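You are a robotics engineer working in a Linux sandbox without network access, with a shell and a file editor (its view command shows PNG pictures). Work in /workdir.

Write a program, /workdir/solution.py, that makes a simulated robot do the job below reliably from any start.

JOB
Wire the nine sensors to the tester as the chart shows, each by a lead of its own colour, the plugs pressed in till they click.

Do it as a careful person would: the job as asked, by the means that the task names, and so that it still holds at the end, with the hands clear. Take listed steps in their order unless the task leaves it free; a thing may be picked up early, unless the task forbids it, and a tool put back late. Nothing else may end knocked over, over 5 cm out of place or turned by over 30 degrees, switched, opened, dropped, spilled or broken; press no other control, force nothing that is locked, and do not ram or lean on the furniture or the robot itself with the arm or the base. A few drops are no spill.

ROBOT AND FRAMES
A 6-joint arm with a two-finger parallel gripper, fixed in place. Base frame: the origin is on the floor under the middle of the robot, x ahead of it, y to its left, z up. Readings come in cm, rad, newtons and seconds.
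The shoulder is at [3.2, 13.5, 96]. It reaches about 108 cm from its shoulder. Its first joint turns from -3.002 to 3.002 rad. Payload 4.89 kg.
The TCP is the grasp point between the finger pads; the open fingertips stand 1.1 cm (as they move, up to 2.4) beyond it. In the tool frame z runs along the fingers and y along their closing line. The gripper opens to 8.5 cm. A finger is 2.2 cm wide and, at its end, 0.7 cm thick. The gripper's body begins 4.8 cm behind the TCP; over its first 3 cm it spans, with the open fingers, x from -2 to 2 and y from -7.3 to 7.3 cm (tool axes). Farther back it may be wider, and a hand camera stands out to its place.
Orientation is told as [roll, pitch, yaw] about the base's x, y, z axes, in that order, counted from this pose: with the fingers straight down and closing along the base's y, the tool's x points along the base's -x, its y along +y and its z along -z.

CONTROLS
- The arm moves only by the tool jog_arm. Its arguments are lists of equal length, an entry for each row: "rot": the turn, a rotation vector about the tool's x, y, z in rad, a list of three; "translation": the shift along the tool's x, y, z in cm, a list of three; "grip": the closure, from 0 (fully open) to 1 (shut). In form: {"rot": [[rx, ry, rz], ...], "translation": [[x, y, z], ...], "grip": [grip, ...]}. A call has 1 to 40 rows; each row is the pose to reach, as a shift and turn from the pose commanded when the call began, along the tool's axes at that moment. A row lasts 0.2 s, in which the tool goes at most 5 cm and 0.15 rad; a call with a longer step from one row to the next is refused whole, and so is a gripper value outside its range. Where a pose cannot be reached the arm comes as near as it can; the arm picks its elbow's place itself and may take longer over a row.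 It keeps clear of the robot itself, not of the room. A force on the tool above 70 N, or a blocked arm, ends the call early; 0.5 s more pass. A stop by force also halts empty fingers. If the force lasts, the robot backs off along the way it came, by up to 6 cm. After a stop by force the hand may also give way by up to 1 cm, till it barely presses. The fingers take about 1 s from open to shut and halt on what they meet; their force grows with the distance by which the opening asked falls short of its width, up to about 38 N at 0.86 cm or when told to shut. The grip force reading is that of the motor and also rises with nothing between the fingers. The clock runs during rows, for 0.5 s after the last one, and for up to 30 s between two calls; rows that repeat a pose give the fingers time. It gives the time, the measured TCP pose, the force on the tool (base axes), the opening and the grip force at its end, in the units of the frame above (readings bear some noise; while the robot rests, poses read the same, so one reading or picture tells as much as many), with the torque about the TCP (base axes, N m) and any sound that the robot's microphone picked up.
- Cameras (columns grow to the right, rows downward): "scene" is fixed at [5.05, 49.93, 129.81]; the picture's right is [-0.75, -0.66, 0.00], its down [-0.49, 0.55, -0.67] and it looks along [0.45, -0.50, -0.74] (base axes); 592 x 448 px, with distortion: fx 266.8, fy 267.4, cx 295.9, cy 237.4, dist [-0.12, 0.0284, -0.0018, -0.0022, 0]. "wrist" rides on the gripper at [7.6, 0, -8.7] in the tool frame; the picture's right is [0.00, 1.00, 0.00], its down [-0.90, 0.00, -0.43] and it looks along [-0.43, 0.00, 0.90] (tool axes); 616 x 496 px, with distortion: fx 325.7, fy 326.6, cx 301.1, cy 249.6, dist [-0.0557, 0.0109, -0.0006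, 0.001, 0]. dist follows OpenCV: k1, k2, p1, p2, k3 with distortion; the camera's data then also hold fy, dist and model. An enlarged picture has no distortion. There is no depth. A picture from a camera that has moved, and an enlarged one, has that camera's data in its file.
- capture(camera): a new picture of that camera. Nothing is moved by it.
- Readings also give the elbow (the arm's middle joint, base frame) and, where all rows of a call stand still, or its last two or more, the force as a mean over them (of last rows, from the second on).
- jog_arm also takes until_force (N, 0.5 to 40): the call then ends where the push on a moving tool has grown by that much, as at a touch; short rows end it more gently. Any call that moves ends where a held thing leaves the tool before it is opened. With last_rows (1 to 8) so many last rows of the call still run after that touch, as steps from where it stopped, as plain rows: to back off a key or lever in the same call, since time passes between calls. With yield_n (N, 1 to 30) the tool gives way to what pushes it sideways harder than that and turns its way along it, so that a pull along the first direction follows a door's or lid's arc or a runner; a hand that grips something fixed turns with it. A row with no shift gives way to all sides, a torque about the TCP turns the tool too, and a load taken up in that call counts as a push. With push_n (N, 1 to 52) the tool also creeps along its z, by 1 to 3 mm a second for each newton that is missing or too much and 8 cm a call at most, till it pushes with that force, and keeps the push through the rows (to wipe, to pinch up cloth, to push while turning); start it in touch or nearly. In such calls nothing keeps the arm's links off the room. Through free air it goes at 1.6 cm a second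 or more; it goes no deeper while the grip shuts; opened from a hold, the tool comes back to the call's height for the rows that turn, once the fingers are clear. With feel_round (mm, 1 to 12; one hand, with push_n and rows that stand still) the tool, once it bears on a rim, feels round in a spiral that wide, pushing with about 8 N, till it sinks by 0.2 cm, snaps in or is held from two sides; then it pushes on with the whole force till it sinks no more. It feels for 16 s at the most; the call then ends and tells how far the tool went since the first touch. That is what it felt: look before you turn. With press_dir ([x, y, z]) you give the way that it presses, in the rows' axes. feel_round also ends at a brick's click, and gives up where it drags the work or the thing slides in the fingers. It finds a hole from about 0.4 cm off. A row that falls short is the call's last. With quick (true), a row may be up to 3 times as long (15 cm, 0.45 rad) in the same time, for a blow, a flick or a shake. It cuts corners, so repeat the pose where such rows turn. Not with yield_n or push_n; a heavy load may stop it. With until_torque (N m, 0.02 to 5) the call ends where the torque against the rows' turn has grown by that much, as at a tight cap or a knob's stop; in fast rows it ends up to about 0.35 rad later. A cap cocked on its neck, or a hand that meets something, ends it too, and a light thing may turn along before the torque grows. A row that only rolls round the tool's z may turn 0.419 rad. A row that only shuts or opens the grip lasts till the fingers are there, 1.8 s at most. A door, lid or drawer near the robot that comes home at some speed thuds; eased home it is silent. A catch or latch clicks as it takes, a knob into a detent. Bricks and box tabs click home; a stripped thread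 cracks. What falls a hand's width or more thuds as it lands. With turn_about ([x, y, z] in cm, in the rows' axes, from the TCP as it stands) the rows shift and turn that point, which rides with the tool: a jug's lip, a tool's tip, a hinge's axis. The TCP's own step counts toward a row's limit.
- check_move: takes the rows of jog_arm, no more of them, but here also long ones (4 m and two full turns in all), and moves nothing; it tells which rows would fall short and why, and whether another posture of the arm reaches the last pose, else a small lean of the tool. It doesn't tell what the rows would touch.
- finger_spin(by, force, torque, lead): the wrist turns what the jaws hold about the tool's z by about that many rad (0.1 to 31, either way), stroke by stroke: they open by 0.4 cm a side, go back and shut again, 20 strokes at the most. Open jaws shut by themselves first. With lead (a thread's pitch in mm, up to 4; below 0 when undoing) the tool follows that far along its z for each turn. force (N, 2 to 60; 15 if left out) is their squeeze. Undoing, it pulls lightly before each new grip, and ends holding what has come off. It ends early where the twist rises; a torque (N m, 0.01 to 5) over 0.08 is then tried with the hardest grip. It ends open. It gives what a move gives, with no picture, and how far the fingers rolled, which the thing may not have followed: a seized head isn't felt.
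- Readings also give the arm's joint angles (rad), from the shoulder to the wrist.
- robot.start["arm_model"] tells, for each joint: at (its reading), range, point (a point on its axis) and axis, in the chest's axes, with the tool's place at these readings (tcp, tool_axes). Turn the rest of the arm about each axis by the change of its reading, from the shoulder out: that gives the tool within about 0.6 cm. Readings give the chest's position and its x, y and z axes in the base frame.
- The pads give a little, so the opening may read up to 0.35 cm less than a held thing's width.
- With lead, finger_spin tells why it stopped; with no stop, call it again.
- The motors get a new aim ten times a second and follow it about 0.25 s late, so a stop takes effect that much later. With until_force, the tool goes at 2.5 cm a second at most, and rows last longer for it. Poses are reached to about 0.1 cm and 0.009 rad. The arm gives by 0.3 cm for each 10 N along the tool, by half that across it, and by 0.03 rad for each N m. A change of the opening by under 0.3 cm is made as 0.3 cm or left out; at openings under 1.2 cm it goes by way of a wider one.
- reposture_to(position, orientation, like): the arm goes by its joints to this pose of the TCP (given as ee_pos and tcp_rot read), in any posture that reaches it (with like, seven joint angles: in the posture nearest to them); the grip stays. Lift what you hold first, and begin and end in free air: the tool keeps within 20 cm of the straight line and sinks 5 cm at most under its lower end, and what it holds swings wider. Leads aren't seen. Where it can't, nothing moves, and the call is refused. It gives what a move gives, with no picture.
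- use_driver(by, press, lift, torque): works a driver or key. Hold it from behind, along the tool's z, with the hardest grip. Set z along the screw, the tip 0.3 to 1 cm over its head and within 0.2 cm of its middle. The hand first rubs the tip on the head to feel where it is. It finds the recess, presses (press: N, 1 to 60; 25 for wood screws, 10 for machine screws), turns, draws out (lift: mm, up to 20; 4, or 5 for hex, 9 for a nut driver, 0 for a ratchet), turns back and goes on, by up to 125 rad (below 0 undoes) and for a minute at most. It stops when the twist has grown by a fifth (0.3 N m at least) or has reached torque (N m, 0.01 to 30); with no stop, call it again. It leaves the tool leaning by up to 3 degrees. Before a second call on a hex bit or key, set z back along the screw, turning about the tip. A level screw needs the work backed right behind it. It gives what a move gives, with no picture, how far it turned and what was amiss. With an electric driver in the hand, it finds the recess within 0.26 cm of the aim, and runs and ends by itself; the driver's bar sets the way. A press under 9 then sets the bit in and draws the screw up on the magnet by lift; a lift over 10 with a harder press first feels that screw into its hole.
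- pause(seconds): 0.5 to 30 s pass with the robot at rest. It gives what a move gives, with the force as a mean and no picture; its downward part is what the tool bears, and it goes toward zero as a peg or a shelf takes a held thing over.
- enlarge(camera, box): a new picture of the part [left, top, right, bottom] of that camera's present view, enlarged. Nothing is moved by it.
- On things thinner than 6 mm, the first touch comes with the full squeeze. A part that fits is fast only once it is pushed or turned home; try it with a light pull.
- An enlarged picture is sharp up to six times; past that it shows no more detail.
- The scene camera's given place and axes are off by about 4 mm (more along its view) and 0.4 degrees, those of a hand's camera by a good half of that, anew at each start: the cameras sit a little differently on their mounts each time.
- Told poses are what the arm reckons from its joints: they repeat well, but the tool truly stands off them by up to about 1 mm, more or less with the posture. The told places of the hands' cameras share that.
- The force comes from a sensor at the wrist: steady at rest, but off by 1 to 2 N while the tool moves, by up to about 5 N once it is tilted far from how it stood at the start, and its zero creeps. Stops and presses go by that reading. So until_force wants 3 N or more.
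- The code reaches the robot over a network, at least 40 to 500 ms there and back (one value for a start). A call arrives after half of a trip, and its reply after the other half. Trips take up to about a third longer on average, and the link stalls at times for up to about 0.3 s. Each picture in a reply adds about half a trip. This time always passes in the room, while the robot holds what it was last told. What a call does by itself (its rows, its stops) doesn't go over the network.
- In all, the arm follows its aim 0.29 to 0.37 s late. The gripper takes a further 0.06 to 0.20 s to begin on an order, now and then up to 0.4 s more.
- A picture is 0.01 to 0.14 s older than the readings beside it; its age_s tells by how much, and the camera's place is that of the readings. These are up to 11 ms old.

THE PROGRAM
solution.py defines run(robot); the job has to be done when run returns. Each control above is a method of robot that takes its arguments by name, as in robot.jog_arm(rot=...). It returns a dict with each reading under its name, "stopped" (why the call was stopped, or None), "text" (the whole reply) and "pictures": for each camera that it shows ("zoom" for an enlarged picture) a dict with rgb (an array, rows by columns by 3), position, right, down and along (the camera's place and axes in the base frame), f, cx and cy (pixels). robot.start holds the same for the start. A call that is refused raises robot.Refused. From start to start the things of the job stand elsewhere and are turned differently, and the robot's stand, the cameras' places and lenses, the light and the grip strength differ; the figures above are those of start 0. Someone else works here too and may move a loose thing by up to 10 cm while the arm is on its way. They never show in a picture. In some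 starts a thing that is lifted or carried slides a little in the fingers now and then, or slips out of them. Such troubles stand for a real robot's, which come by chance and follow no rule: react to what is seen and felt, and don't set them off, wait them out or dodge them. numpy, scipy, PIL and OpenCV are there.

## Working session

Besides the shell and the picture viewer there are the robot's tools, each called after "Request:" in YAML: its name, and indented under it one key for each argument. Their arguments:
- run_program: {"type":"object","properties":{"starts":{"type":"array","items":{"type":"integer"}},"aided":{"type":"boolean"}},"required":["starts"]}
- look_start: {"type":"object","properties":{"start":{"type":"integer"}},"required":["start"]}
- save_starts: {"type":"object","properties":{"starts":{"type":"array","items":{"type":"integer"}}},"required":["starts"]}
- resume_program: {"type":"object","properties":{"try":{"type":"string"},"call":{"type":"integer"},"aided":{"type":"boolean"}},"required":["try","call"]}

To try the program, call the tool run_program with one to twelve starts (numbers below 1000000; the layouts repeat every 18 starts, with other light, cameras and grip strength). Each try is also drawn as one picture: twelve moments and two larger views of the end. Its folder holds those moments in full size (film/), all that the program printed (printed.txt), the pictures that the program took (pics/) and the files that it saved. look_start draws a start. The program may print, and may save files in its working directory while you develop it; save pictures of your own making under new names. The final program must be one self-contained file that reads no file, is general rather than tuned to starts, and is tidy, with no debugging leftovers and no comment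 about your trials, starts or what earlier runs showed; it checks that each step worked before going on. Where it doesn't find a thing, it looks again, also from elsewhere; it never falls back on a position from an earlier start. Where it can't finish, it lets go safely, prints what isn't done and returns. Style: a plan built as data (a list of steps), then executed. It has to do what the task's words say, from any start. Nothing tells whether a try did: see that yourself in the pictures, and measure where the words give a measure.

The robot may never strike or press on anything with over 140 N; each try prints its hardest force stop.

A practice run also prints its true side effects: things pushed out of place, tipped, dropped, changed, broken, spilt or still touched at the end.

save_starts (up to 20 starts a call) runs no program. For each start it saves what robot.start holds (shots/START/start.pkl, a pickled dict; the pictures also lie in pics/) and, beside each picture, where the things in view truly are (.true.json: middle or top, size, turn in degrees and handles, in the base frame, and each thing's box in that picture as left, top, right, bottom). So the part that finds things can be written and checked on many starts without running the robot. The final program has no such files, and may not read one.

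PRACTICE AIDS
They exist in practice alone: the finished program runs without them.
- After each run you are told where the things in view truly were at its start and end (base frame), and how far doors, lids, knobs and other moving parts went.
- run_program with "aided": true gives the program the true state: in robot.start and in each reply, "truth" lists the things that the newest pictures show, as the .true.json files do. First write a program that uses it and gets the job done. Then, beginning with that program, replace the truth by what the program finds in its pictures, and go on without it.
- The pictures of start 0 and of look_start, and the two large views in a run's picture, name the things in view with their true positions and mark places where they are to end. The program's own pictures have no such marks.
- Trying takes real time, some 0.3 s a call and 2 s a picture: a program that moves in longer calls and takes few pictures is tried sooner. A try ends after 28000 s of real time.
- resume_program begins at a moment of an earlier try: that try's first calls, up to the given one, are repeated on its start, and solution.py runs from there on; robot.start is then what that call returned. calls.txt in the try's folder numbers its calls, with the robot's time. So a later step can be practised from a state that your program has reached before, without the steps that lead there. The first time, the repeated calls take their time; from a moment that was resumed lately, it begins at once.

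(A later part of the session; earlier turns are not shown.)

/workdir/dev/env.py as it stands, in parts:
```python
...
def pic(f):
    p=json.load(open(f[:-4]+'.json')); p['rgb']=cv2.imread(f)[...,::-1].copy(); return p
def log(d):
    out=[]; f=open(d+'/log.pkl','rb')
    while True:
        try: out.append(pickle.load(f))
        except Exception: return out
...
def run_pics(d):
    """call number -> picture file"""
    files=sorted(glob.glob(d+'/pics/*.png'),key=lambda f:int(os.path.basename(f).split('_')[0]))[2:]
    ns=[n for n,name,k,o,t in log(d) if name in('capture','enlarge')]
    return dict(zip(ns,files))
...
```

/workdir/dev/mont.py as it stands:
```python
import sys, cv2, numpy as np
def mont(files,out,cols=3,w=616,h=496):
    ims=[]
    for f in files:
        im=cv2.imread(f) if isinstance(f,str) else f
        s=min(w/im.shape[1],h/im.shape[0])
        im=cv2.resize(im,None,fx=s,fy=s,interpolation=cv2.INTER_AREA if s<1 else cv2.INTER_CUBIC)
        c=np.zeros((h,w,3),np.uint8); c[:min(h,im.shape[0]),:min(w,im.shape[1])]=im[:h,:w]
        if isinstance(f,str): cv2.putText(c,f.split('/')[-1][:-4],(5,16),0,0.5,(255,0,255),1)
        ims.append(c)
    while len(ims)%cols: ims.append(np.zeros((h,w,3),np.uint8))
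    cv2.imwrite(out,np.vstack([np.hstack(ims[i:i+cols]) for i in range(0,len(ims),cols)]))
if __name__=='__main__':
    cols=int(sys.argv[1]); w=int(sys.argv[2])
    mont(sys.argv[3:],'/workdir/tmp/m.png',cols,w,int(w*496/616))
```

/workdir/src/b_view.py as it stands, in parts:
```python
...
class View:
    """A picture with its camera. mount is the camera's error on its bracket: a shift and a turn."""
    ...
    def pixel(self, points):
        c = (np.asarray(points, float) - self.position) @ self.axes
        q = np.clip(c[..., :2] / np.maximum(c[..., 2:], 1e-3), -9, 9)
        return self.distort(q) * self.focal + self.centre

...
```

```bash
cd /workdir
cat >> dev/env.py <<'E'
def calls(d,a,b):
    for n,name,k,o,t in log(d):
        if a<=n<=b and 'ee_pos' in o: print(n,len(k.get('rot',[])),k.get('until_force'),o['ee_pos'],np.degrees(o['tcp_rot']).round(),o['ft_force'],o['width'],o.get('heard') or '',(o['stopped'] or '')[:70],*[v for q,v in o.items() if 'out of reach' in q])
def before(d,n,cam=None,back=0):
    F=run_pics(d); K={m:(name,k.get('camera')) for m,name,k,o,t in log(d)}
    return F[[m for m in F if m<=n and (cam is None or K[m]=={'w':('capture','wrist'),'z':('enlarge','wrist'),'s':('enlarge','scene')}[cam])][-1-back]]
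E
python3 - <<'E'
exec(open('dev/env.py').read())
R=lambda s:f'runs/013_start{s}'
C=((0,124),(0,359),(0,426),(11,575),(17,464),(17,566))
for s,n in C: print('--',s); calls(R(s),n-1,n)
calls(R(10),19,19); calls(R(0),548,549)
mont([f for s,n in C for f in (before(R(s),n,'w'),before(R(s),n+1,'s'))],'tmp/m.png',4,480,386)
E
```

```text
-- 0
123 3 6 [71.63, 18.73, 78.31] [ -9.  44. -58.] [-1.6, -1.5, 0.1] 2.55  stopped in row 3: the force on the tool changed by as much as was aske
124 1 None [71.59, 18.65, 78.46] [ -9.  45. -58.] [-2.1, -1.7, 4.4] 0.0  
-- 0
358 2 6 [68.25, -20.93, 76.87] [ -0.  15. -16.] [-1.7, -1.9, -1.4] 2.55  
359 1 None [68.24, -20.93, 76.88] [ -0.  15. -16.] [-1.8, -1.9, -1.1] 1.95  
-- 0
425 2 6 [67.25, -16.81, 76.87] [ -0.  15. -50.] [-1.0, -2.4, -0.3] 2.55  
426 1 None [67.25, -16.81, 76.89] [ -0.  15. -50.] [-1.0, -2.6, -0.2] 1.95  
-- 11
574 2 6 [70.96, -9.37, 76.64] [  0.  50. 178.] [1.9, -5.5, 1.0] 2.59  
575 1 None [70.96, -9.37, 76.63] [  0.  50. 178.] [1.9, -5.4, 0.9] 1.92  
-- 17
463 2 6 [56.28, 20.35, 76.4] [ 0. 60. 53.] [-0.7, 0.7, 1.9] 2.55  
464 1 None [56.28, 20.36, 76.4] [ 0. 60. 54.] [-0.7, 0.9, 1.7] 1.95  
-- 17
565 2 6 [70.8, -21.49, 76.79] [ 9. 50. 20.] [0.5, 0.4, 1.5] 2.55  
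566 1 None [70.81, -21.49, 76.82] [ 9. 50. 20.] [0.7, 0.0, 2.6] 2.01  
19 19 None [64.46, 10.67, 87.08] [  0.  58. 115.] [-0.3, 1.6, 0.9] 2.55   row 19 (row 19: the arm would meet the robot's body; short by 2.0 cm and 0.087 rad)
548 25 None [56.04, -20.57, 86.37] [  -0.   60. -173.] [-1.1, -2.3, -0.5] 2.6  
549 3 None [56.08, -20.64, 78.87] [  -0.   60. -173.] [-1.0, -2.0, -0.8] 2.55   row 3 (row 3: the arm would meet the robot's body; short by 0.6 cm and 0.0 rad)
```

View /workdir/tmp/m.png

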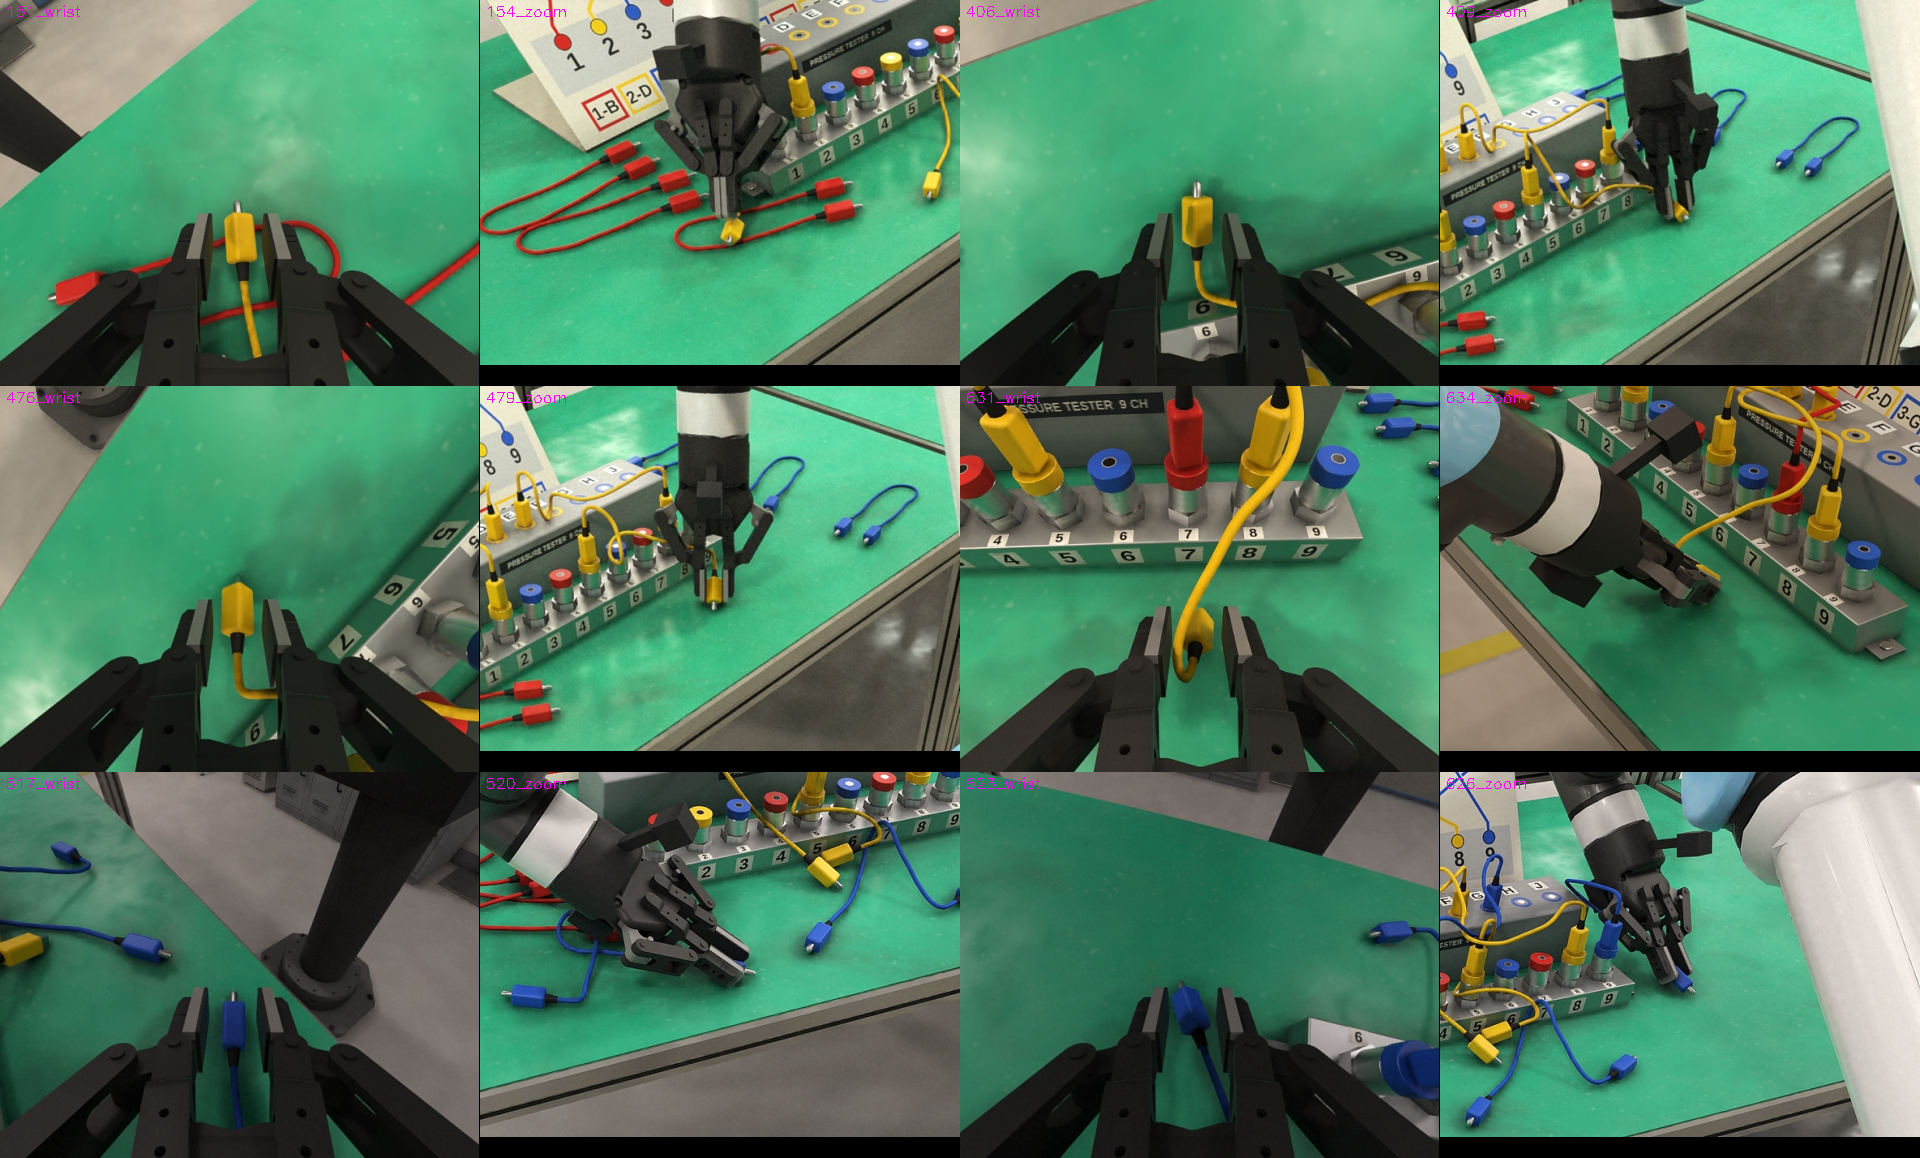

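```bash
cd /workdir && python3 - <<'E'
exec(open('dev/env.py').read())
R=lambda s:f'runs/013_start{s}'
def crop(f,p,d,h=110):
    v=View(pic(f)); q=v.pixel(p); im=cv2.imread(f); return cv2.getRectSubPix(im,(int(h*2*1.24),2*h),tuple(map(float,q)))
F=run_pics(R(17)); G=run_pics(R(10))
mont([crop(list(F.values())[6],[58,-14,74],0,80),before(R(17),37,'s'),before(R(17),200,'s'),crop(list(G.values())[6],[57,-22,74],0,70),before(R(10),218,'s'),before(R(10),290,'s')],'tmp/m.png',3,616,496)
E
```

```text
Traceback (most recent call last):
  File "<stdin>", line 6, in <module>
  File "<string>", line 76, in before
IndexError: list index out of range
```

View /workdir/tmp/m.png

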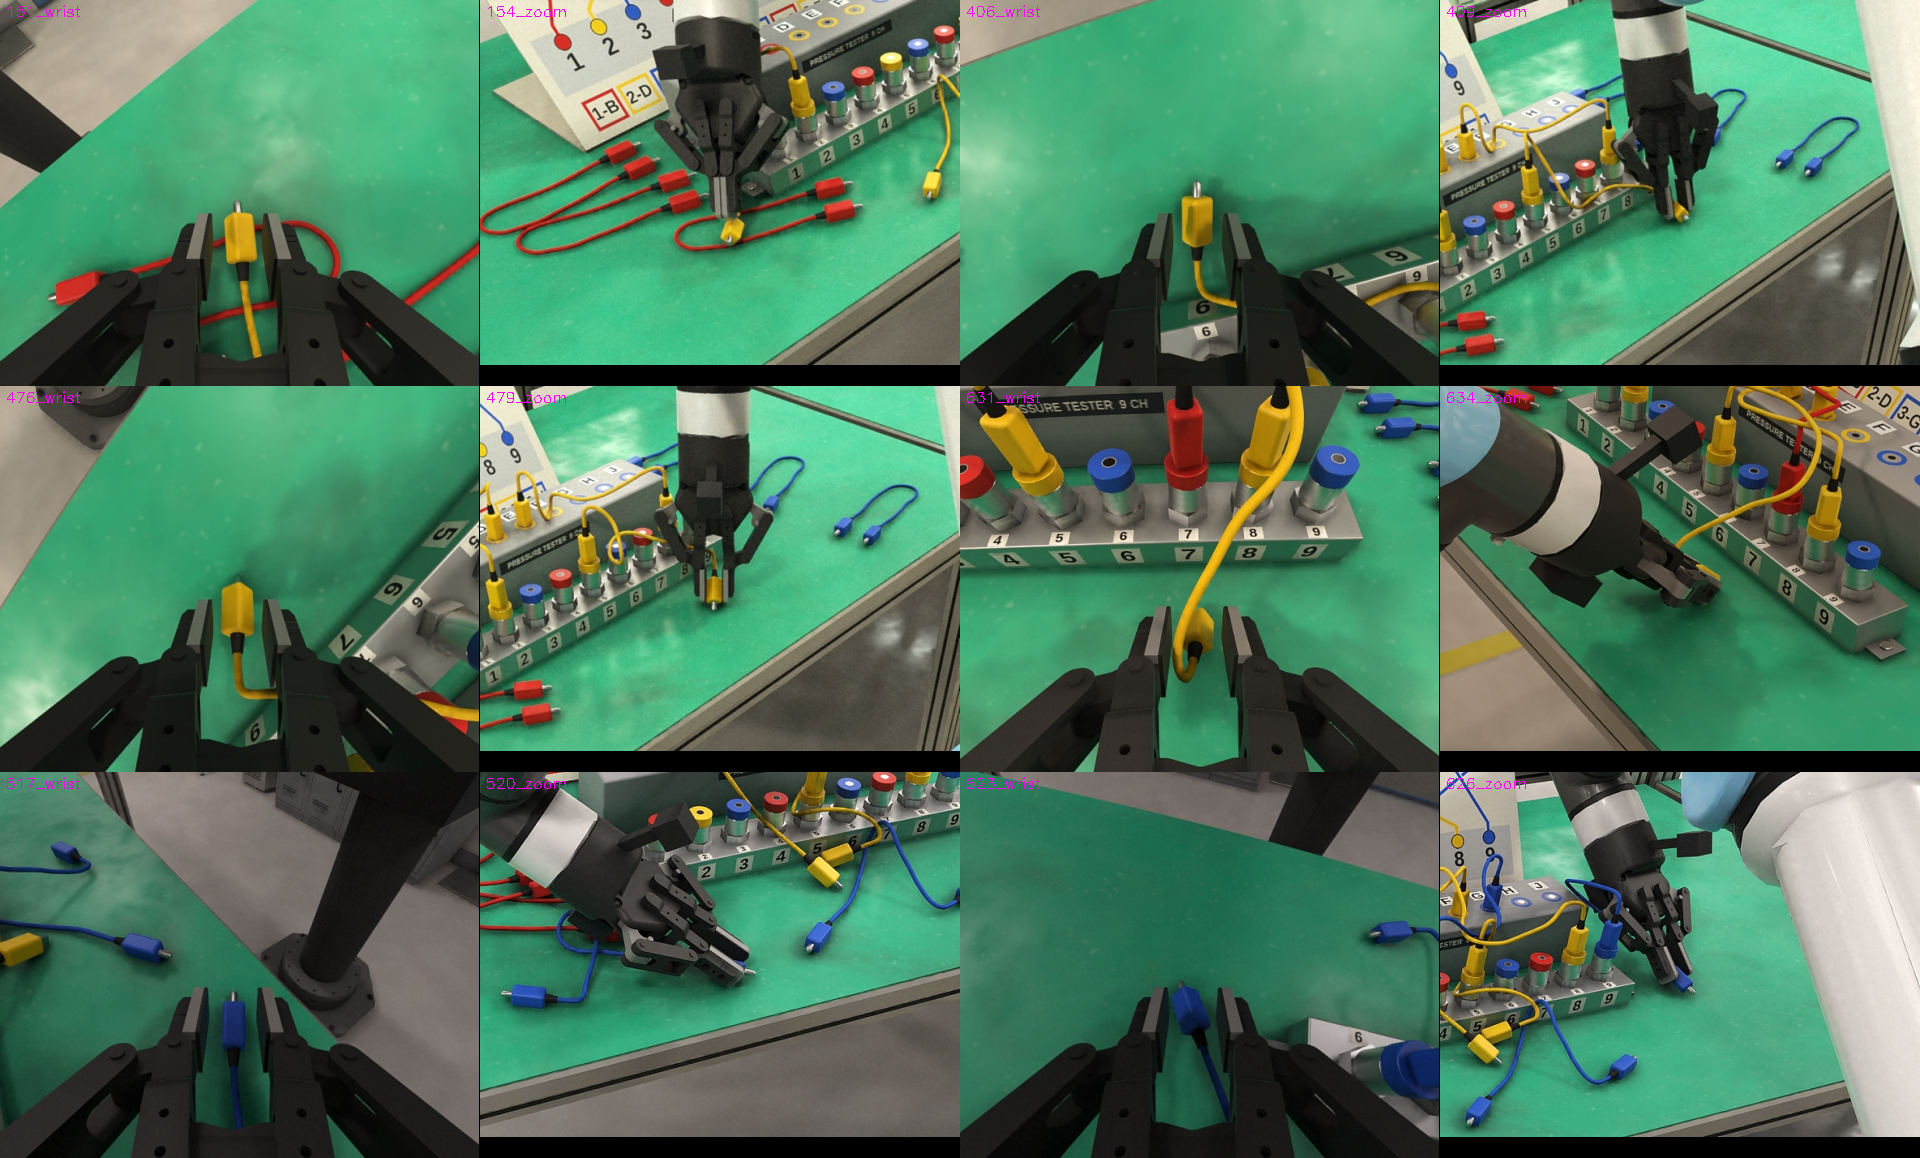

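```bash
cd /workdir && wc -l src/*.py dev/* 2>/dev/null; cat src/a_head.py src/b_view.py
```

```text
   74 src/a_head.py
  112 src/b_view.py
  121 src/c_rack.py
   61 src/d_chart.py
  233 src/e_plugs.py
  127 src/f_arm.py
  179 src/g_cell.py
  173 src/h_choose.py
  390 src/i_job.py
   44 dev/base.py
   26 dev/brief.py
    1 dev/build.sh
   24 dev/cam.py
   76 dev/env.py
   29 dev/exp1.py
   42 dev/lint.py
   16 dev/log.py
   15 dev/mont.py
   10 dev/say.py
   20 dev/tail.py
    7 dev/tail_survey.py
 1780 total
"""Wire nine sensors to a tester with patch leads, as the chart behind the tester shows.

The wrist camera surveys the sockets and reads the chart. For each line of the chart the robot then
takes a lead of that colour by one plug, lays the other plug down in front of the sensors, presses the
first into the sensor, picks the second up and presses it into the tester.

Units are cm, rad and N. A pose is a pair (position, rotation matrix) in the base frame.
"""
import copy
import itertools
from dataclasses import dataclass

import cv2
import numpy as np
from scipy import ndimage, optimize
from scipy.spatial.transform import Rotation

UP = np.array([0.0, 0.0, 1.0])
TOOL_DOWN = np.diag([-1.0, 1.0, -1.0])

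# The things of the job.
COLOURS = ("red", "yellow", "blue")
ROW_COLOURS = {"sensor": COLOURS * 3, "tester": tuple(c for c in COLOURS for _ in range(3))}
ROW_LABELS = {"sensor": "123456789", "tester": "ABCDEFGHJ"}
ROW_HEIGHT = {"sensor": 6.7, "tester": 7.0}      # socket mouths above the bench
EYE_RADIUS = {"sensor": 0.35, "tester": 0.7}     # uncoloured middle of a socket's coloured ring
PITCH = 4.0
BENCH_Z = 74.0
HALF_BODY = np.array([0.7, 0.7, 1.4])            # a plug's body; its z points to the pin
BODY_ROUNDING = 0.2
PIN = 1.0
BOOT = 1.0
CABLE = 29.0

# The hand.
PAD_CORNER = np.array([1.1, 0.0, 2.4])           # a fingertip's corner on the camera's side
FINGER = 0.7                                     # a fingertip's thickness
FULL_OPENING = 8.5


class Trouble(Exception):
    """A step did not work."""


def unit(v):
    v = np.asarray(v, float)
    return v / np.linalg.norm(v, axis=-1, keepdims=True)


def turn(vector):
    return cv2.Rodrigues(np.asarray(vector, float))[0]


def turn_between(a, b):
    """The rotation vector, in the axes of a, that turns a into b."""
    return Rotation.from_matrix(a.T @ b).as_rotvec()


def heading(yaw):
    return np.array([np.cos(yaw), np.sin(yaw), 0.0])


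def yaw_of(v):
    return float(np.arctan2(v[1], v[0]))


def wrap(angle):
    return (angle + np.pi) % (2 * np.pi) - np.pi


def tool_axes(yaw, pitch=0.0, roll=0.0):
    return Rotation.from_euler("xyz", [roll, pitch, yaw]).as_matrix() @ TOOL_DOWN


# ---------------------------------------------------------------- pictures

class View:
    """A picture with its camera. mount is the camera's error on its bracket: a shift and a turn."""

    def __init__(self, picture, mount=np.zeros(6), balance=1.0):
        self.rgb = (picture["rgb"] * balance).astype(np.float32)
        self.smooth = cv2.GaussianBlur(self.rgb, (0, 0), 0.6)
        left, _, right = np.linalg.svd(np.array([picture[k] for k in ("right", "down", "along")], float).T)
        self.told = np.array(picture["position"], float), left @ right
        self.focal = np.array([picture["f"], picture.get("fy", picture["f"])], float)
        self.centre = np.array([picture["cx"], picture["cy"]], float)
        self.dist = np.array(picture.get("dist", np.zeros(5)), float)
        self.tints = {}
        self.remount(mount)

    def remount(self, mount):
        position, axes = self.told
        self.position = position + axes @ mount[:3]
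        self.axes = axes @ turn(mount[3:])

    def distort(self, q):
        k1, k2, p1, p2, k3 = self.dist
        x, y = q[..., 0], q[..., 1]
        r2 = np.minimum(x * x + y * y, 4.0)
        gain = 1 + r2 * (k1 + r2 * (k2 + r2 * k3))
        return np.stack([x * gain + 2 * p1 * x * y + p2 * (r2 + 2 * x * x),
                         y * gain + 2 * p2 * x * y + p1 * (r2 + 2 * y * y)], -1)

    def pixel(self, points):
        c = (np.asarray(points, float) - self.position) @ self.axes
        q = np.clip(c[..., :2] / np.maximum(c[..., 2:], 1e-3), -9, 9)
        return self.distort(q) * self.focal + self.centre

    def ray(self, pixels):
        seen = (np.asarray(pixels, float) - self.centre) / self.focal
        q = seen
        for _ in range(8):
            q = q + seen - self.distort(q)
        return unit(np.concatenate([q, np.ones_like(q[..., :1])], -1) @ self.axes.T)

    def at_height(self, pixels, z):
        ray = self.ray(pixels)
        return self.position + ray * (z - self.position[2]) / np.minimum(ray[..., 2:], -1e-3)

    def scale(self, point):
        """Pixels per cm at a point."""
        return self.focal[0] / max((point - self.position) @ self.axes[:, 2], 1.0)

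    def shows(self, points, margin=2):
        p = self.pixel(points)
        return np.all((p >= margin) & (p < np.array(self.rgb.shape[1::-1]) - 1 - margin), -1)

    def tint(self, colour):
        """How strongly each pixel has the colour, whatever its brightness: about 0.5 where it has it."""
        if colour not in self.tints:
            self.tints[colour] = tint(self.smooth, colour)
        return self.tints[colour]

    def sample(self, image, points):
        return sample(image, self.pixel(points))


def white_balance(rgb):
    """Channel gains that make the picture's nearly grey parts grey."""
    pixels = rgb.reshape(-1, 3).astype(float)
    top = pixels.max(1)
    greys = pixels[(top > 60) & (top < 240) & (pixels.min(1) > 0.7 * top)]
    return greys.mean() / greys.mean(0) if len(greys) > 1000 else np.ones(3)


def tint(rgb, colour):
    r, g, b = np.moveaxis(np.asarray(rgb, np.float32), -1, 0)
    if colour == "red":
        excess = r - np.maximum(1.3 * g, b)
    elif colour == "yellow":
        excess = np.minimum(np.minimum(r, g) - b, 3 * g - 1.5 * r)
    elif colour == "blue":
        excess = np.minimum(b - r, 1.3 * (b - g))
    else:
        excess = np.minimum(g - r, 2.5 * (g - b))
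    return excess / (np.maximum(np.maximum(r, g), b) + 12)


def sample(image, pixels):
    """The image's values between its pixels; zero outside it."""
    at = [pixels[..., 1], pixels[..., 0]]
    if image.ndim == 2:
        return ndimage.map_coordinates(image, at, np.float32, order=1)
    return np.stack([ndimage.map_coordinates(image[..., k], at, np.float32, order=1) for k in range(3)], -1)


def disc(radius):
    size = 2 * max(int(round(radius)), 1) + 1
    return cv2.getStructuringElement(cv2.MORPH_ELLIPSE, (size, size))


def work_centre(view):
    """Roughly where the coloured things on the green bench are, or None."""
    x, y = np.meshgrid(np.arange(-60, 110, 0.5), np.arange(-110, 110, 0.5), indexing="ij")
    ground = np.stack([x, y, np.full_like(x, BENCH_Z + 1)], -1)
    green = (view.sample(view.tint("green"), ground) > 0.25).astype(np.uint8)
    bench = ndimage.binary_fill_holes(cv2.morphologyEx(green, cv2.MORPH_CLOSE, disc(12)))
    bench &= (np.hypot(x, y) > 35) & (np.hypot(x, y) < 100)
    middles = []
    for colour in COLOURS:
        spots = ground[bench & (view.sample(view.tint(colour), ground) > 0.2)]
        if len(spots) > 10:
            middles.append(np.median(spots, 0))
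    return np.mean(middles, 0) if middles else None
```

```bash
cd /workdir && cat src/i_job.py
```

```text
# ---------------------------------------------------------------- the job

ZONES = ((13, 31), (-9, 32), (-12, 0), (-9, -32), (13, -31))     # parts of the bench, behind and left of the sensors
ATTEMPTS = 8


class Job:
    def __init__(self, robot):
        self.arm = Arm(robot)
        self.bench = None
        self.held = None          # the plug between the fingers, in the tool's frame
        self.way_back = []        # poses that take it back to where it was picked up
        self.trouble_spots = []   # where the lead in work was taken from and laid
        self.lane = None          # the way from its sensor to its free plug
        self.eye_offsets = []     # where the camera saw sockets, from where they were expected

    # Moving

    def go(self, *goals, **options):
        arrived = self.arm.move(*goals, **options)
        self.check_grip()
        if not arrived:
            raise Trouble("a move ended early")

    def feel(self, *goals):
        """Go slowly, and give up if the hand or its lead catches on something."""
        for goal in goals:
            for _ in range(3):
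                arrived = self.arm.move(goal, until_force=7)
                self.check_grip()
                if arrived:
                    break
                say("  FEEL stop", self.arm.force, self.arm.reading["stopped"])
            else:
                raise Trouble("something is in the way")

    def travel(self, goal):
        self.go(*self.bench.route(self.arm.aim, goal, max(self.arm.opening, self.arm.width)))

    def check_grip(self):
        if self.held and self.arm.width < 1.1:
            self.held = None
            raise Trouble("the plug slipped out of the fingers")

    def withdraw(self):
        """Open the fingers and take the hand up, working it free if a cable hooks it."""
        arm = self.arm
        self.held = None
        arm.set_opening(GRASP_OPENING)
        position, axes = arm.aim
        position = position - 4 * axes[:, 2]
        arm.move((position, axes), until_force=6)
        ahead = np.cross(UP, axes[:, 1])
        for attempt, (forth, aside) in enumerate(((0, 0), (0, 0), (3, 0), (0, 3), (0, -3), (-3, 0), (6, 0), (0, 0))):
            low = self.bench.within_reach((position + forth * ahead + aside * axes[:, 1] + UP, axes))
            if arm.move(low, self.bench.within_reach(raised(low, 12)), until_force=5 if attempt < 7 else 30):
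                return
            say("  RETREAT stop", attempt, arm.force, arm.reading["stopped"])
            if not arm.reading["stopped"]:
                return
        raise Trouble("the hand is caught")

    # Looking

    def view_of(self, target, distance, yaw, pitch=0.1):
        """A picture of a place, from the asked side or else from where the arm can go."""
        poses = [viewpoint(target, distance + more, y, p) for more in (0, 6, 12) for y in (yaw, yaw_of(target))
                 for p in (pitch, pitch - 0.2, pitch - 0.4, pitch - 0.6, pitch - 0.8)]
        pose = next((p for p in poses if self.bench.clearance(p, self.arm.opening, arches=True) > 2), None)
        if pose is None:
            raise Trouble("there is no place to look from")
        self.travel(pose)
        return self.arm.look()

    def find_rack(self):
        """Look from above, first where the scene camera suggests, till both rows of sockets are in view."""
        arm = self.arm
        places = [70 * heading(bearing) + BENCH_Z * UP for bearing in (0, 0.4, 0.8, 0.2, -0.4, -0.8, -0.2)]
        centre = work_centre(View(arm.robot.start["pictures"]["scene"]))
        if centre is not None:
            places = [turn(swing * UP) @ centre for swing in (0, 0.15, -0.15)] + places
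        for place in places:
            place = min(np.linalg.norm(place[:2]), 78) * heading(yaw_of(place)) + (BENCH_Z + 7) * UP
            arm.move(viewpoint(place, 42, yaw_of(place), 0))
            view = arm.look()
            rows = find_rows(view)
            if len(rows) == 2 and np.linalg.norm(rows["sensor"].local(rows["tester"].middle)[:2] - [10.5, 0]) < 5:
                return view, rows
        raise Trouble("the sensors and the tester were not found")

    def survey(self):
        """Measure the sockets, read the chart and map the loose leads."""
        arm = self.arm
        view, rows = self.find_rack()
        views, row = [view], rows["sensor"]
        back, left, _ = row.axes.T
        for swivel in (0, 0.25, -0.25, 0.5):
            for target, distance, yaw, pitch in ((row.middle + 3 * back - 6 * left, 29, -1.0, 0.0),
                                                 (row.middle + 3 * back + 6 * left, 29, 1.0, 0.0),
                                                 (row.middle + 22 * back + 5 * UP, 42, 0.0, -0.6)):
                arm.move(viewpoint(target, distance + 8 * abs(swivel), row.yaw + yaw + swivel, pitch))
                views.append(arm.look())
            try:
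                sheet = views[-1]
                self.bench = Bench(arm.linkage, rows, read_chart(sheet, rows["tester"]))
                views += [self.view_of(self.bench.place(*zone, 0), 44, row.yaw, 0.0) for zone in ZONES]
                rows, arm.mount = adjust(views, rows)
                self.bench = Bench(arm.linkage, rows, read_chart(sheet, rows["tester"]))
            except Trouble as trouble:
                print(f"Looking again: {trouble}.")
                continue
            for view in views[:1] + views[-len(ZONES):]:
                self.bench.update(view)
            return
        raise Trouble("the sockets and the chart could not be measured")

    def look_over(self, place):
        """Bring the map up to date around a place."""
        self.bench.update(self.view_of(place, 38, self.bench.frame.yaw))

    def measure(self, colour, place, yaw):
        """The plugs of a colour that lie or lean on the bench around a place, seen from two sides."""
        views = [self.view_of(place, 31, yaw + swivel, 0.4) for swivel in (0.5, -0.5)]
        return plugs_in_space(views, colour, BENCH_Z + np.array([0.7, 1.1, 1.5, 1.9]), (0, 0.25, 0.5, 0.75),
                              lambda at: (self.bench.distance(at) > 0.4) & (np.linalg.norm(at - place, axis=1) < 16))

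    def find_lead(self, sensor):
        """Choose a loose lead for a sensor, searching the bench if the map has none."""
        bench = self.bench
        choice = choose_lead(bench, sensor)
        for closely, zone in itertools.product((False, True), ZONES):
            if choice:
                return choice
            place = bench.place(*zone, 0)
            if closely:
                bench.loose += self.measure(ROW_COLOURS["sensor"][sensor], place, yaw_of(place))
            else:
                self.look_over(place)
            choice = choose_lead(bench, sensor)
        if choice is None:
            raise Trouble("no lead of that colour can be got at")
        return choice

    def find_free_plug(self, colour, anchor, lane):
        """The free plug of the lead that is in the socket at anchor, or None."""
        bench = self.bench
        for way in (lane, *(heading(bench.frame.yaw + angle) for angle in (2.2, -2.2))):
            place = np.array([*(anchor + 19 * way)[:2], BENCH_Z + 1])
            plugs = [plug for plug in self.measure(colour, place, yaw_of(-way))
                     if np.linalg.norm(plug.tail - anchor) < CABLE
                     and all(np.linalg.norm(plug.tail - known.tail) + np.linalg.norm(plug.tip - known.tip) > 2.0
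                             for known in bench.loose if known.colour == colour)]
            if plugs:
                return min(plugs, key=lambda plug: np.linalg.norm(plug.centre - place) - 6 * plug.way @ way)
        return None

    def inspect(self):
        """Measure how the plug sits in the fingers, and give the picture."""
        arm = self.arm
        self.check_grip()
        view = arm.look_closely(arm.pose[0] + arm.pose[1] @ [-0.4, 0, 2.6], 240)
        self.held = gripped_plug(view, arm.pose, self.held, np.pi / 4 * (arm.width > 1.6)) or self.held
        if self.held.lean < 0.65 or (PAD_CORNER - self.held.centre) @ self.held.way > HALF_BODY[2] - 0.05:
            raise Trouble("the plug sits badly in the fingers")
        return view

    # Handling

    def pick(self, plug, wished_lean):
        """Close the fingers on a loose plug, after a last look from just above it."""
        arm, bench = self.arm, self.bench
        arm.opening = GRASP_OPENING
        for _ in range(3):
            grasp = choose_grasp(bench, plug, wished_lean)
            if grasp is None:
                raise Trouble("the hand cannot get at the plug")
            pose = grasp.pose(plug)
            if np.linalg.norm(arm.aim[0] - pose[0]) > 6:
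                self.travel(bench.within_reach(raised(pose, 10)))
            self.go(raised(pose, 2), step=3)
            seen, match = fit_plug([arm.look()], plug, FLAT_SLACK)
            say("pick", plug.colour, bench.frame.local(seen.centre), "moved", seen.centre - plug.centre, "match", match, grasp)
            if match < 0.4:
                raise Trouble("the plug is not where it was")
            settled, plug = np.linalg.norm(seen.tip - plug.tip) < 0.5, seen
            if settled:
                break
        pose = grasp.pose(plug)
        arm.move(raised(pose, 1.6), pose, until_force=6)
        arm.set_opening(0.0)
        if not 1.15 < arm.width < 1.9:
            raise Trouble("the fingers did not close on a plug")
        self.held = plug.seen_from(arm.pose)
        self.way_back = [raised(arm.aim, 2), arm.aim]
        return grasp

    def unplug(self, end):
        arm, bench = self.arm, self.bench
        pose, held = bench.seated[end]
        behind = pose[0] - 4 * pose[1][:, 2], pose[1]
        arm.opening = GRASP_OPENING
        self.travel(bench.within_reach(raised(behind, 12)))
        self.feel(behind, pose)
        arm.set_opening(0.0)
        self.held = held
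        self.way_back = [raised(pose, 3)]
        self.go(raised(pose, 3), step=0.3)
        del bench.seated[end]

    def hoist(self):
        """Lift the held lead till it hangs free in front of the sensors; tells over which place."""
        arm, bench = self.arm, self.bench
        yaw = arm.linkage.angles(arm.aim)[0]
        centre = self.held.carried(arm.pose).centre
        back, left, _ = bench.frame.local(centre + (LOOP + 1) * heading(yaw))
        front = bench.place(min(back, -11), left, 0)
        # A lead that lies among the sockets has to come straight up, or its plug wedges between them.
        routes = [(bench.place(4, np.clip(left + aside, -20, 20), 0), HANG + 20) for aside in (0, 10, -10)]
        if centre[2] < BENCH_Z + 5:
            routes.insert(0, (bench.place(back, left, 0) if abs(left) > 23 else front, HANG + 5))
        for place, height in routes:
            try:
                self.feel(bench.within_reach(raised(arm.aim, 6)),
                          *(hanging_pose(bench, self.held, at, height, yaw) for at in (place, front)))
                return front
            except Trouble:
                if self.held is None:
                    raise
                self.feel(raised(arm.aim, -8))
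        raise Trouble("the lead is caught")

    def trail(self, touchdown, toward, height, yaw):
        """Set the hanging plug down and draw the lead out from there, coming down to a height."""
        def hanging(place, level):
            return hanging_pose(self.bench, self.held, place, level, yaw)

        self.go(hanging(touchdown, HANG + 5), eased=True)
        self.go(hanging(touchdown, HANG + 1), hanging(touchdown + (toward - touchdown) / 4, HANG - 4),
                hanging(toward, height), step=2, eased=True)

    def lay_out(self):
        """Lay the held lead on a free place where it is easy to grasp."""
        arm, bench = self.arm, self.bench
        place, way = choose_spot(bench, self.hoist())
        self.trail(place + 22 * way, place + (LOOP + 2) * way, 14, yaw_of(way))
        axes = tool_axes(yaw_of(way), np.clip(self.held.lean, -0.6, 1.0))
        self.way_back = [(place + 0.3 * UP - axes @ self.held.centre, axes)]
        self.put_back()
        self.look_over(place + 8 * way)

    def put_back(self):
        self.arm.move(*self.way_back, until_force=7)
        self.withdraw()

    def press(self, end, yaw):
        """Press the held plug into the socket below it till it clicks, and let go."""
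        arm, bench = self.arm, self.bench
        socket, frame = bench.socket(end), turn(yaw * UP)
        arm.clicked = False
        for miss in ((0, 0), (0, 0), (0.2, 0), (-0.2, 0), (0, 0.2), (0, -0.2), (0.45, 0), (-0.45, 0)):
            view = self.inspect()
            pixel = eye_pixel(view, socket, end[0], self.held.colour)
            if pixel is not None:
                self.eye_offsets.append((view.at_height(pixel, socket[2]) - socket) @ frame)
            mouth = socket + frame @ (np.median(self.eye_offsets[-3:] or [np.zeros(3)], 0) + [*miss, 0])
            arm.move(upright_pose(self.held, mouth + 0.5 * UP, yaw), until_force=10)
            flush = arm.aim[0] + mouth - self.held.carried(arm.pose).tip, arm.aim[1]
            for push, force, entered in ((0.3, 10, -9), (1.2, 35, 0.0), (2.0, 35, 0.4), (2.5, 35, 0.5)):
                depth = (mouth - self.held.carried(arm.pose).tip)[2]
                if depth > entered and not arm.clicked:
                    arm.move(raised(flush, min(-depth, 0.3)), raised(flush, -PIN - push), step=0.25, until_force=force) if push < 1 else \
                        arm.move(raised(flush, -PIN - push), step=0.25, until_force=force)
                    say("  push", push, (self.held.carried(arm.pose).tip - socket) @ frame, arm.force, arm.clicked, pixel is not None and self.eye_offsets[-1])
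            if arm.clicked:
                arm.move(raised(flush, -PIN))
                bench.seated[end] = arm.aim, self.held
                snap(socket)
                self.withdraw()
                return
            snap(socket)
            self.go(raised(flush, 1.2), step=1)
        raise Trouble("the plug did not click")

    def plug_sensor(self, wire):
        """Press one plug of a loose lead into the sensor; tells along which lane the other one lies."""
        bench = self.bench
        for _ in range(3):
            choice = self.find_lead(wire.sensor)
            side = np.sign(choice.lane @ bench.frame.axes[:, 1])
            say("WIRE", wire, VARIANT, "cost", choice.cost, "curl", choice.lead.curl, "side", side, len(choice.lead.cable) / 2, choice.lead.mate is not None)
            self.trouble_spots = [choice.lead.plug.centre]
            grasp = self.pick(choice.lead.plug, 60)
            bench.take(choice.lead)
            if grasp.can_press:
                break
            bench.mishaps.append(choice.lead.plug.centre)
            self.lay_out()
        else:
            raise Trouble("the lead does not come to lie well")
        self.inspect()
        socket = bench.socket(wire.ends[0])
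        self.trouble_spots.append(socket + 20 * choice.lane)
        yaw = choose_yaw(bench, self.held, socket, bench.frame.yaw + side * np.radians(VARIANT["press"]))
        self.hoist()
        self.trail(socket + 28 * choice.lane, socket + 12 * choice.lane, 15, bench.frame.yaw + side * np.radians(VARIANT["lay"]))
        self.inspect()
        self.feel(*(upright_pose(self.held, socket + height * UP, yaw) for height in (6, 1.2)))
        self.lane = choice.lane
        self.press(wire.ends[0], yaw)

    def plug_tester(self, wire):
        """Bring the free plug of the sensor's lead over the sensors and press it into the tester."""
        arm, bench = self.arm, self.bench
        anchor, socket = map(bench.socket, wire.ends)
        plug = self.find_free_plug(wire.colour, anchor, self.lane)
        if plug is None:
            raise Trouble("the lead's free plug was not found")
        lane, side = self.lane, np.sign(self.lane @ bench.frame.axes[:, 1])
        say("  MATE along", (plug.centre - anchor) @ lane, "front", (plug.centre - anchor) @ np.cross(UP, lane) * side,
            "turn", side * np.degrees(wrap(yaw_of(plug.way) - yaw_of(lane))), "dip", np.degrees(np.arcsin(-plug.way[2])), "roll", np.degrees(np.arcsin(plug.axes[2, 1])))
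        snap(anchor + 8 * lane)
        if not self.pick(plug, 50).can_press:
            raise Trouble("the lead's free plug lies badly")
        self.inspect()
        yaw = choose_yaw(bench, self.held, socket, yaw_of(anchor - socket))
        halfway = np.array([*(anchor + plug.centre)[:2] / 2, socket[2] + 13])
        over = upright_pose(self.held, halfway, (arm.linkage.angles(arm.aim)[0] + yaw) / 2)
        self.way_back.insert(0, over)
        self.feel(raised(arm.aim, 3), over, bench.within_reach(upright_pose(self.held, socket + 13 * UP, yaw)))
        self.way_back.insert(0, arm.aim)
        self.inspect()
        self.feel(*(upright_pose(self.held, socket + height * UP, yaw) for height in (5, 1.2)))
        self.press(wire.ends[1], yaw)

    def recover(self, wire):
        """Free the hand after something went wrong, and look at what has changed."""
        started = any(end in self.bench.seated for end in wire.ends)
        if self.held and not started:
            try:
                self.lay_out()
            except Trouble as trouble:
                print(f"{wire}: {trouble}.")
        if self.held:
            self.put_back()
        else:
            self.withdraw()
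        if not started:
            for place in self.trouble_spots:
                self.look_over(place)
        self.bench.mishaps += self.trouble_spots[-1:]

    def connect(self, wire):
        """Wire one sensor to its socket, from whatever state the lead is in."""
        bench, misses = self.bench, 0
        for _ in range(ATTEMPTS):
            try:
                seated = [end for end in wire.ends if end in bench.seated]
                if seated == [wire.ends[1]] or (len(seated) == 1 and misses >= 2):
                    self.unplug(seated[0])
                    self.lay_out()
                if wire.ends[0] not in bench.seated:
                    misses = 0
                    self.plug_sensor(wire)
                if wire.ends[1] not in bench.seated:
                    misses += 1
                    self.plug_tester(wire)
                return
            except Trouble as trouble:
                say("TROUBLE", trouble)
                snap(self.arm.pose[0])
                self.recover(wire)
        raise Trouble("it did not work in several attempts")


@dataclass
class Wire:
    """A line of the chart."""
    sensor: int
    socket: int

    @property
    def colour(self):
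        return ROW_COLOURS["sensor"][self.sensor]

    @property
    def ends(self):
        return [("sensor", self.sensor), ("tester", self.socket)]

    def __str__(self):
        return f"{ROW_LABELS['sensor'][self.sensor]}-{ROW_LABELS['tester'][self.socket]}"
```

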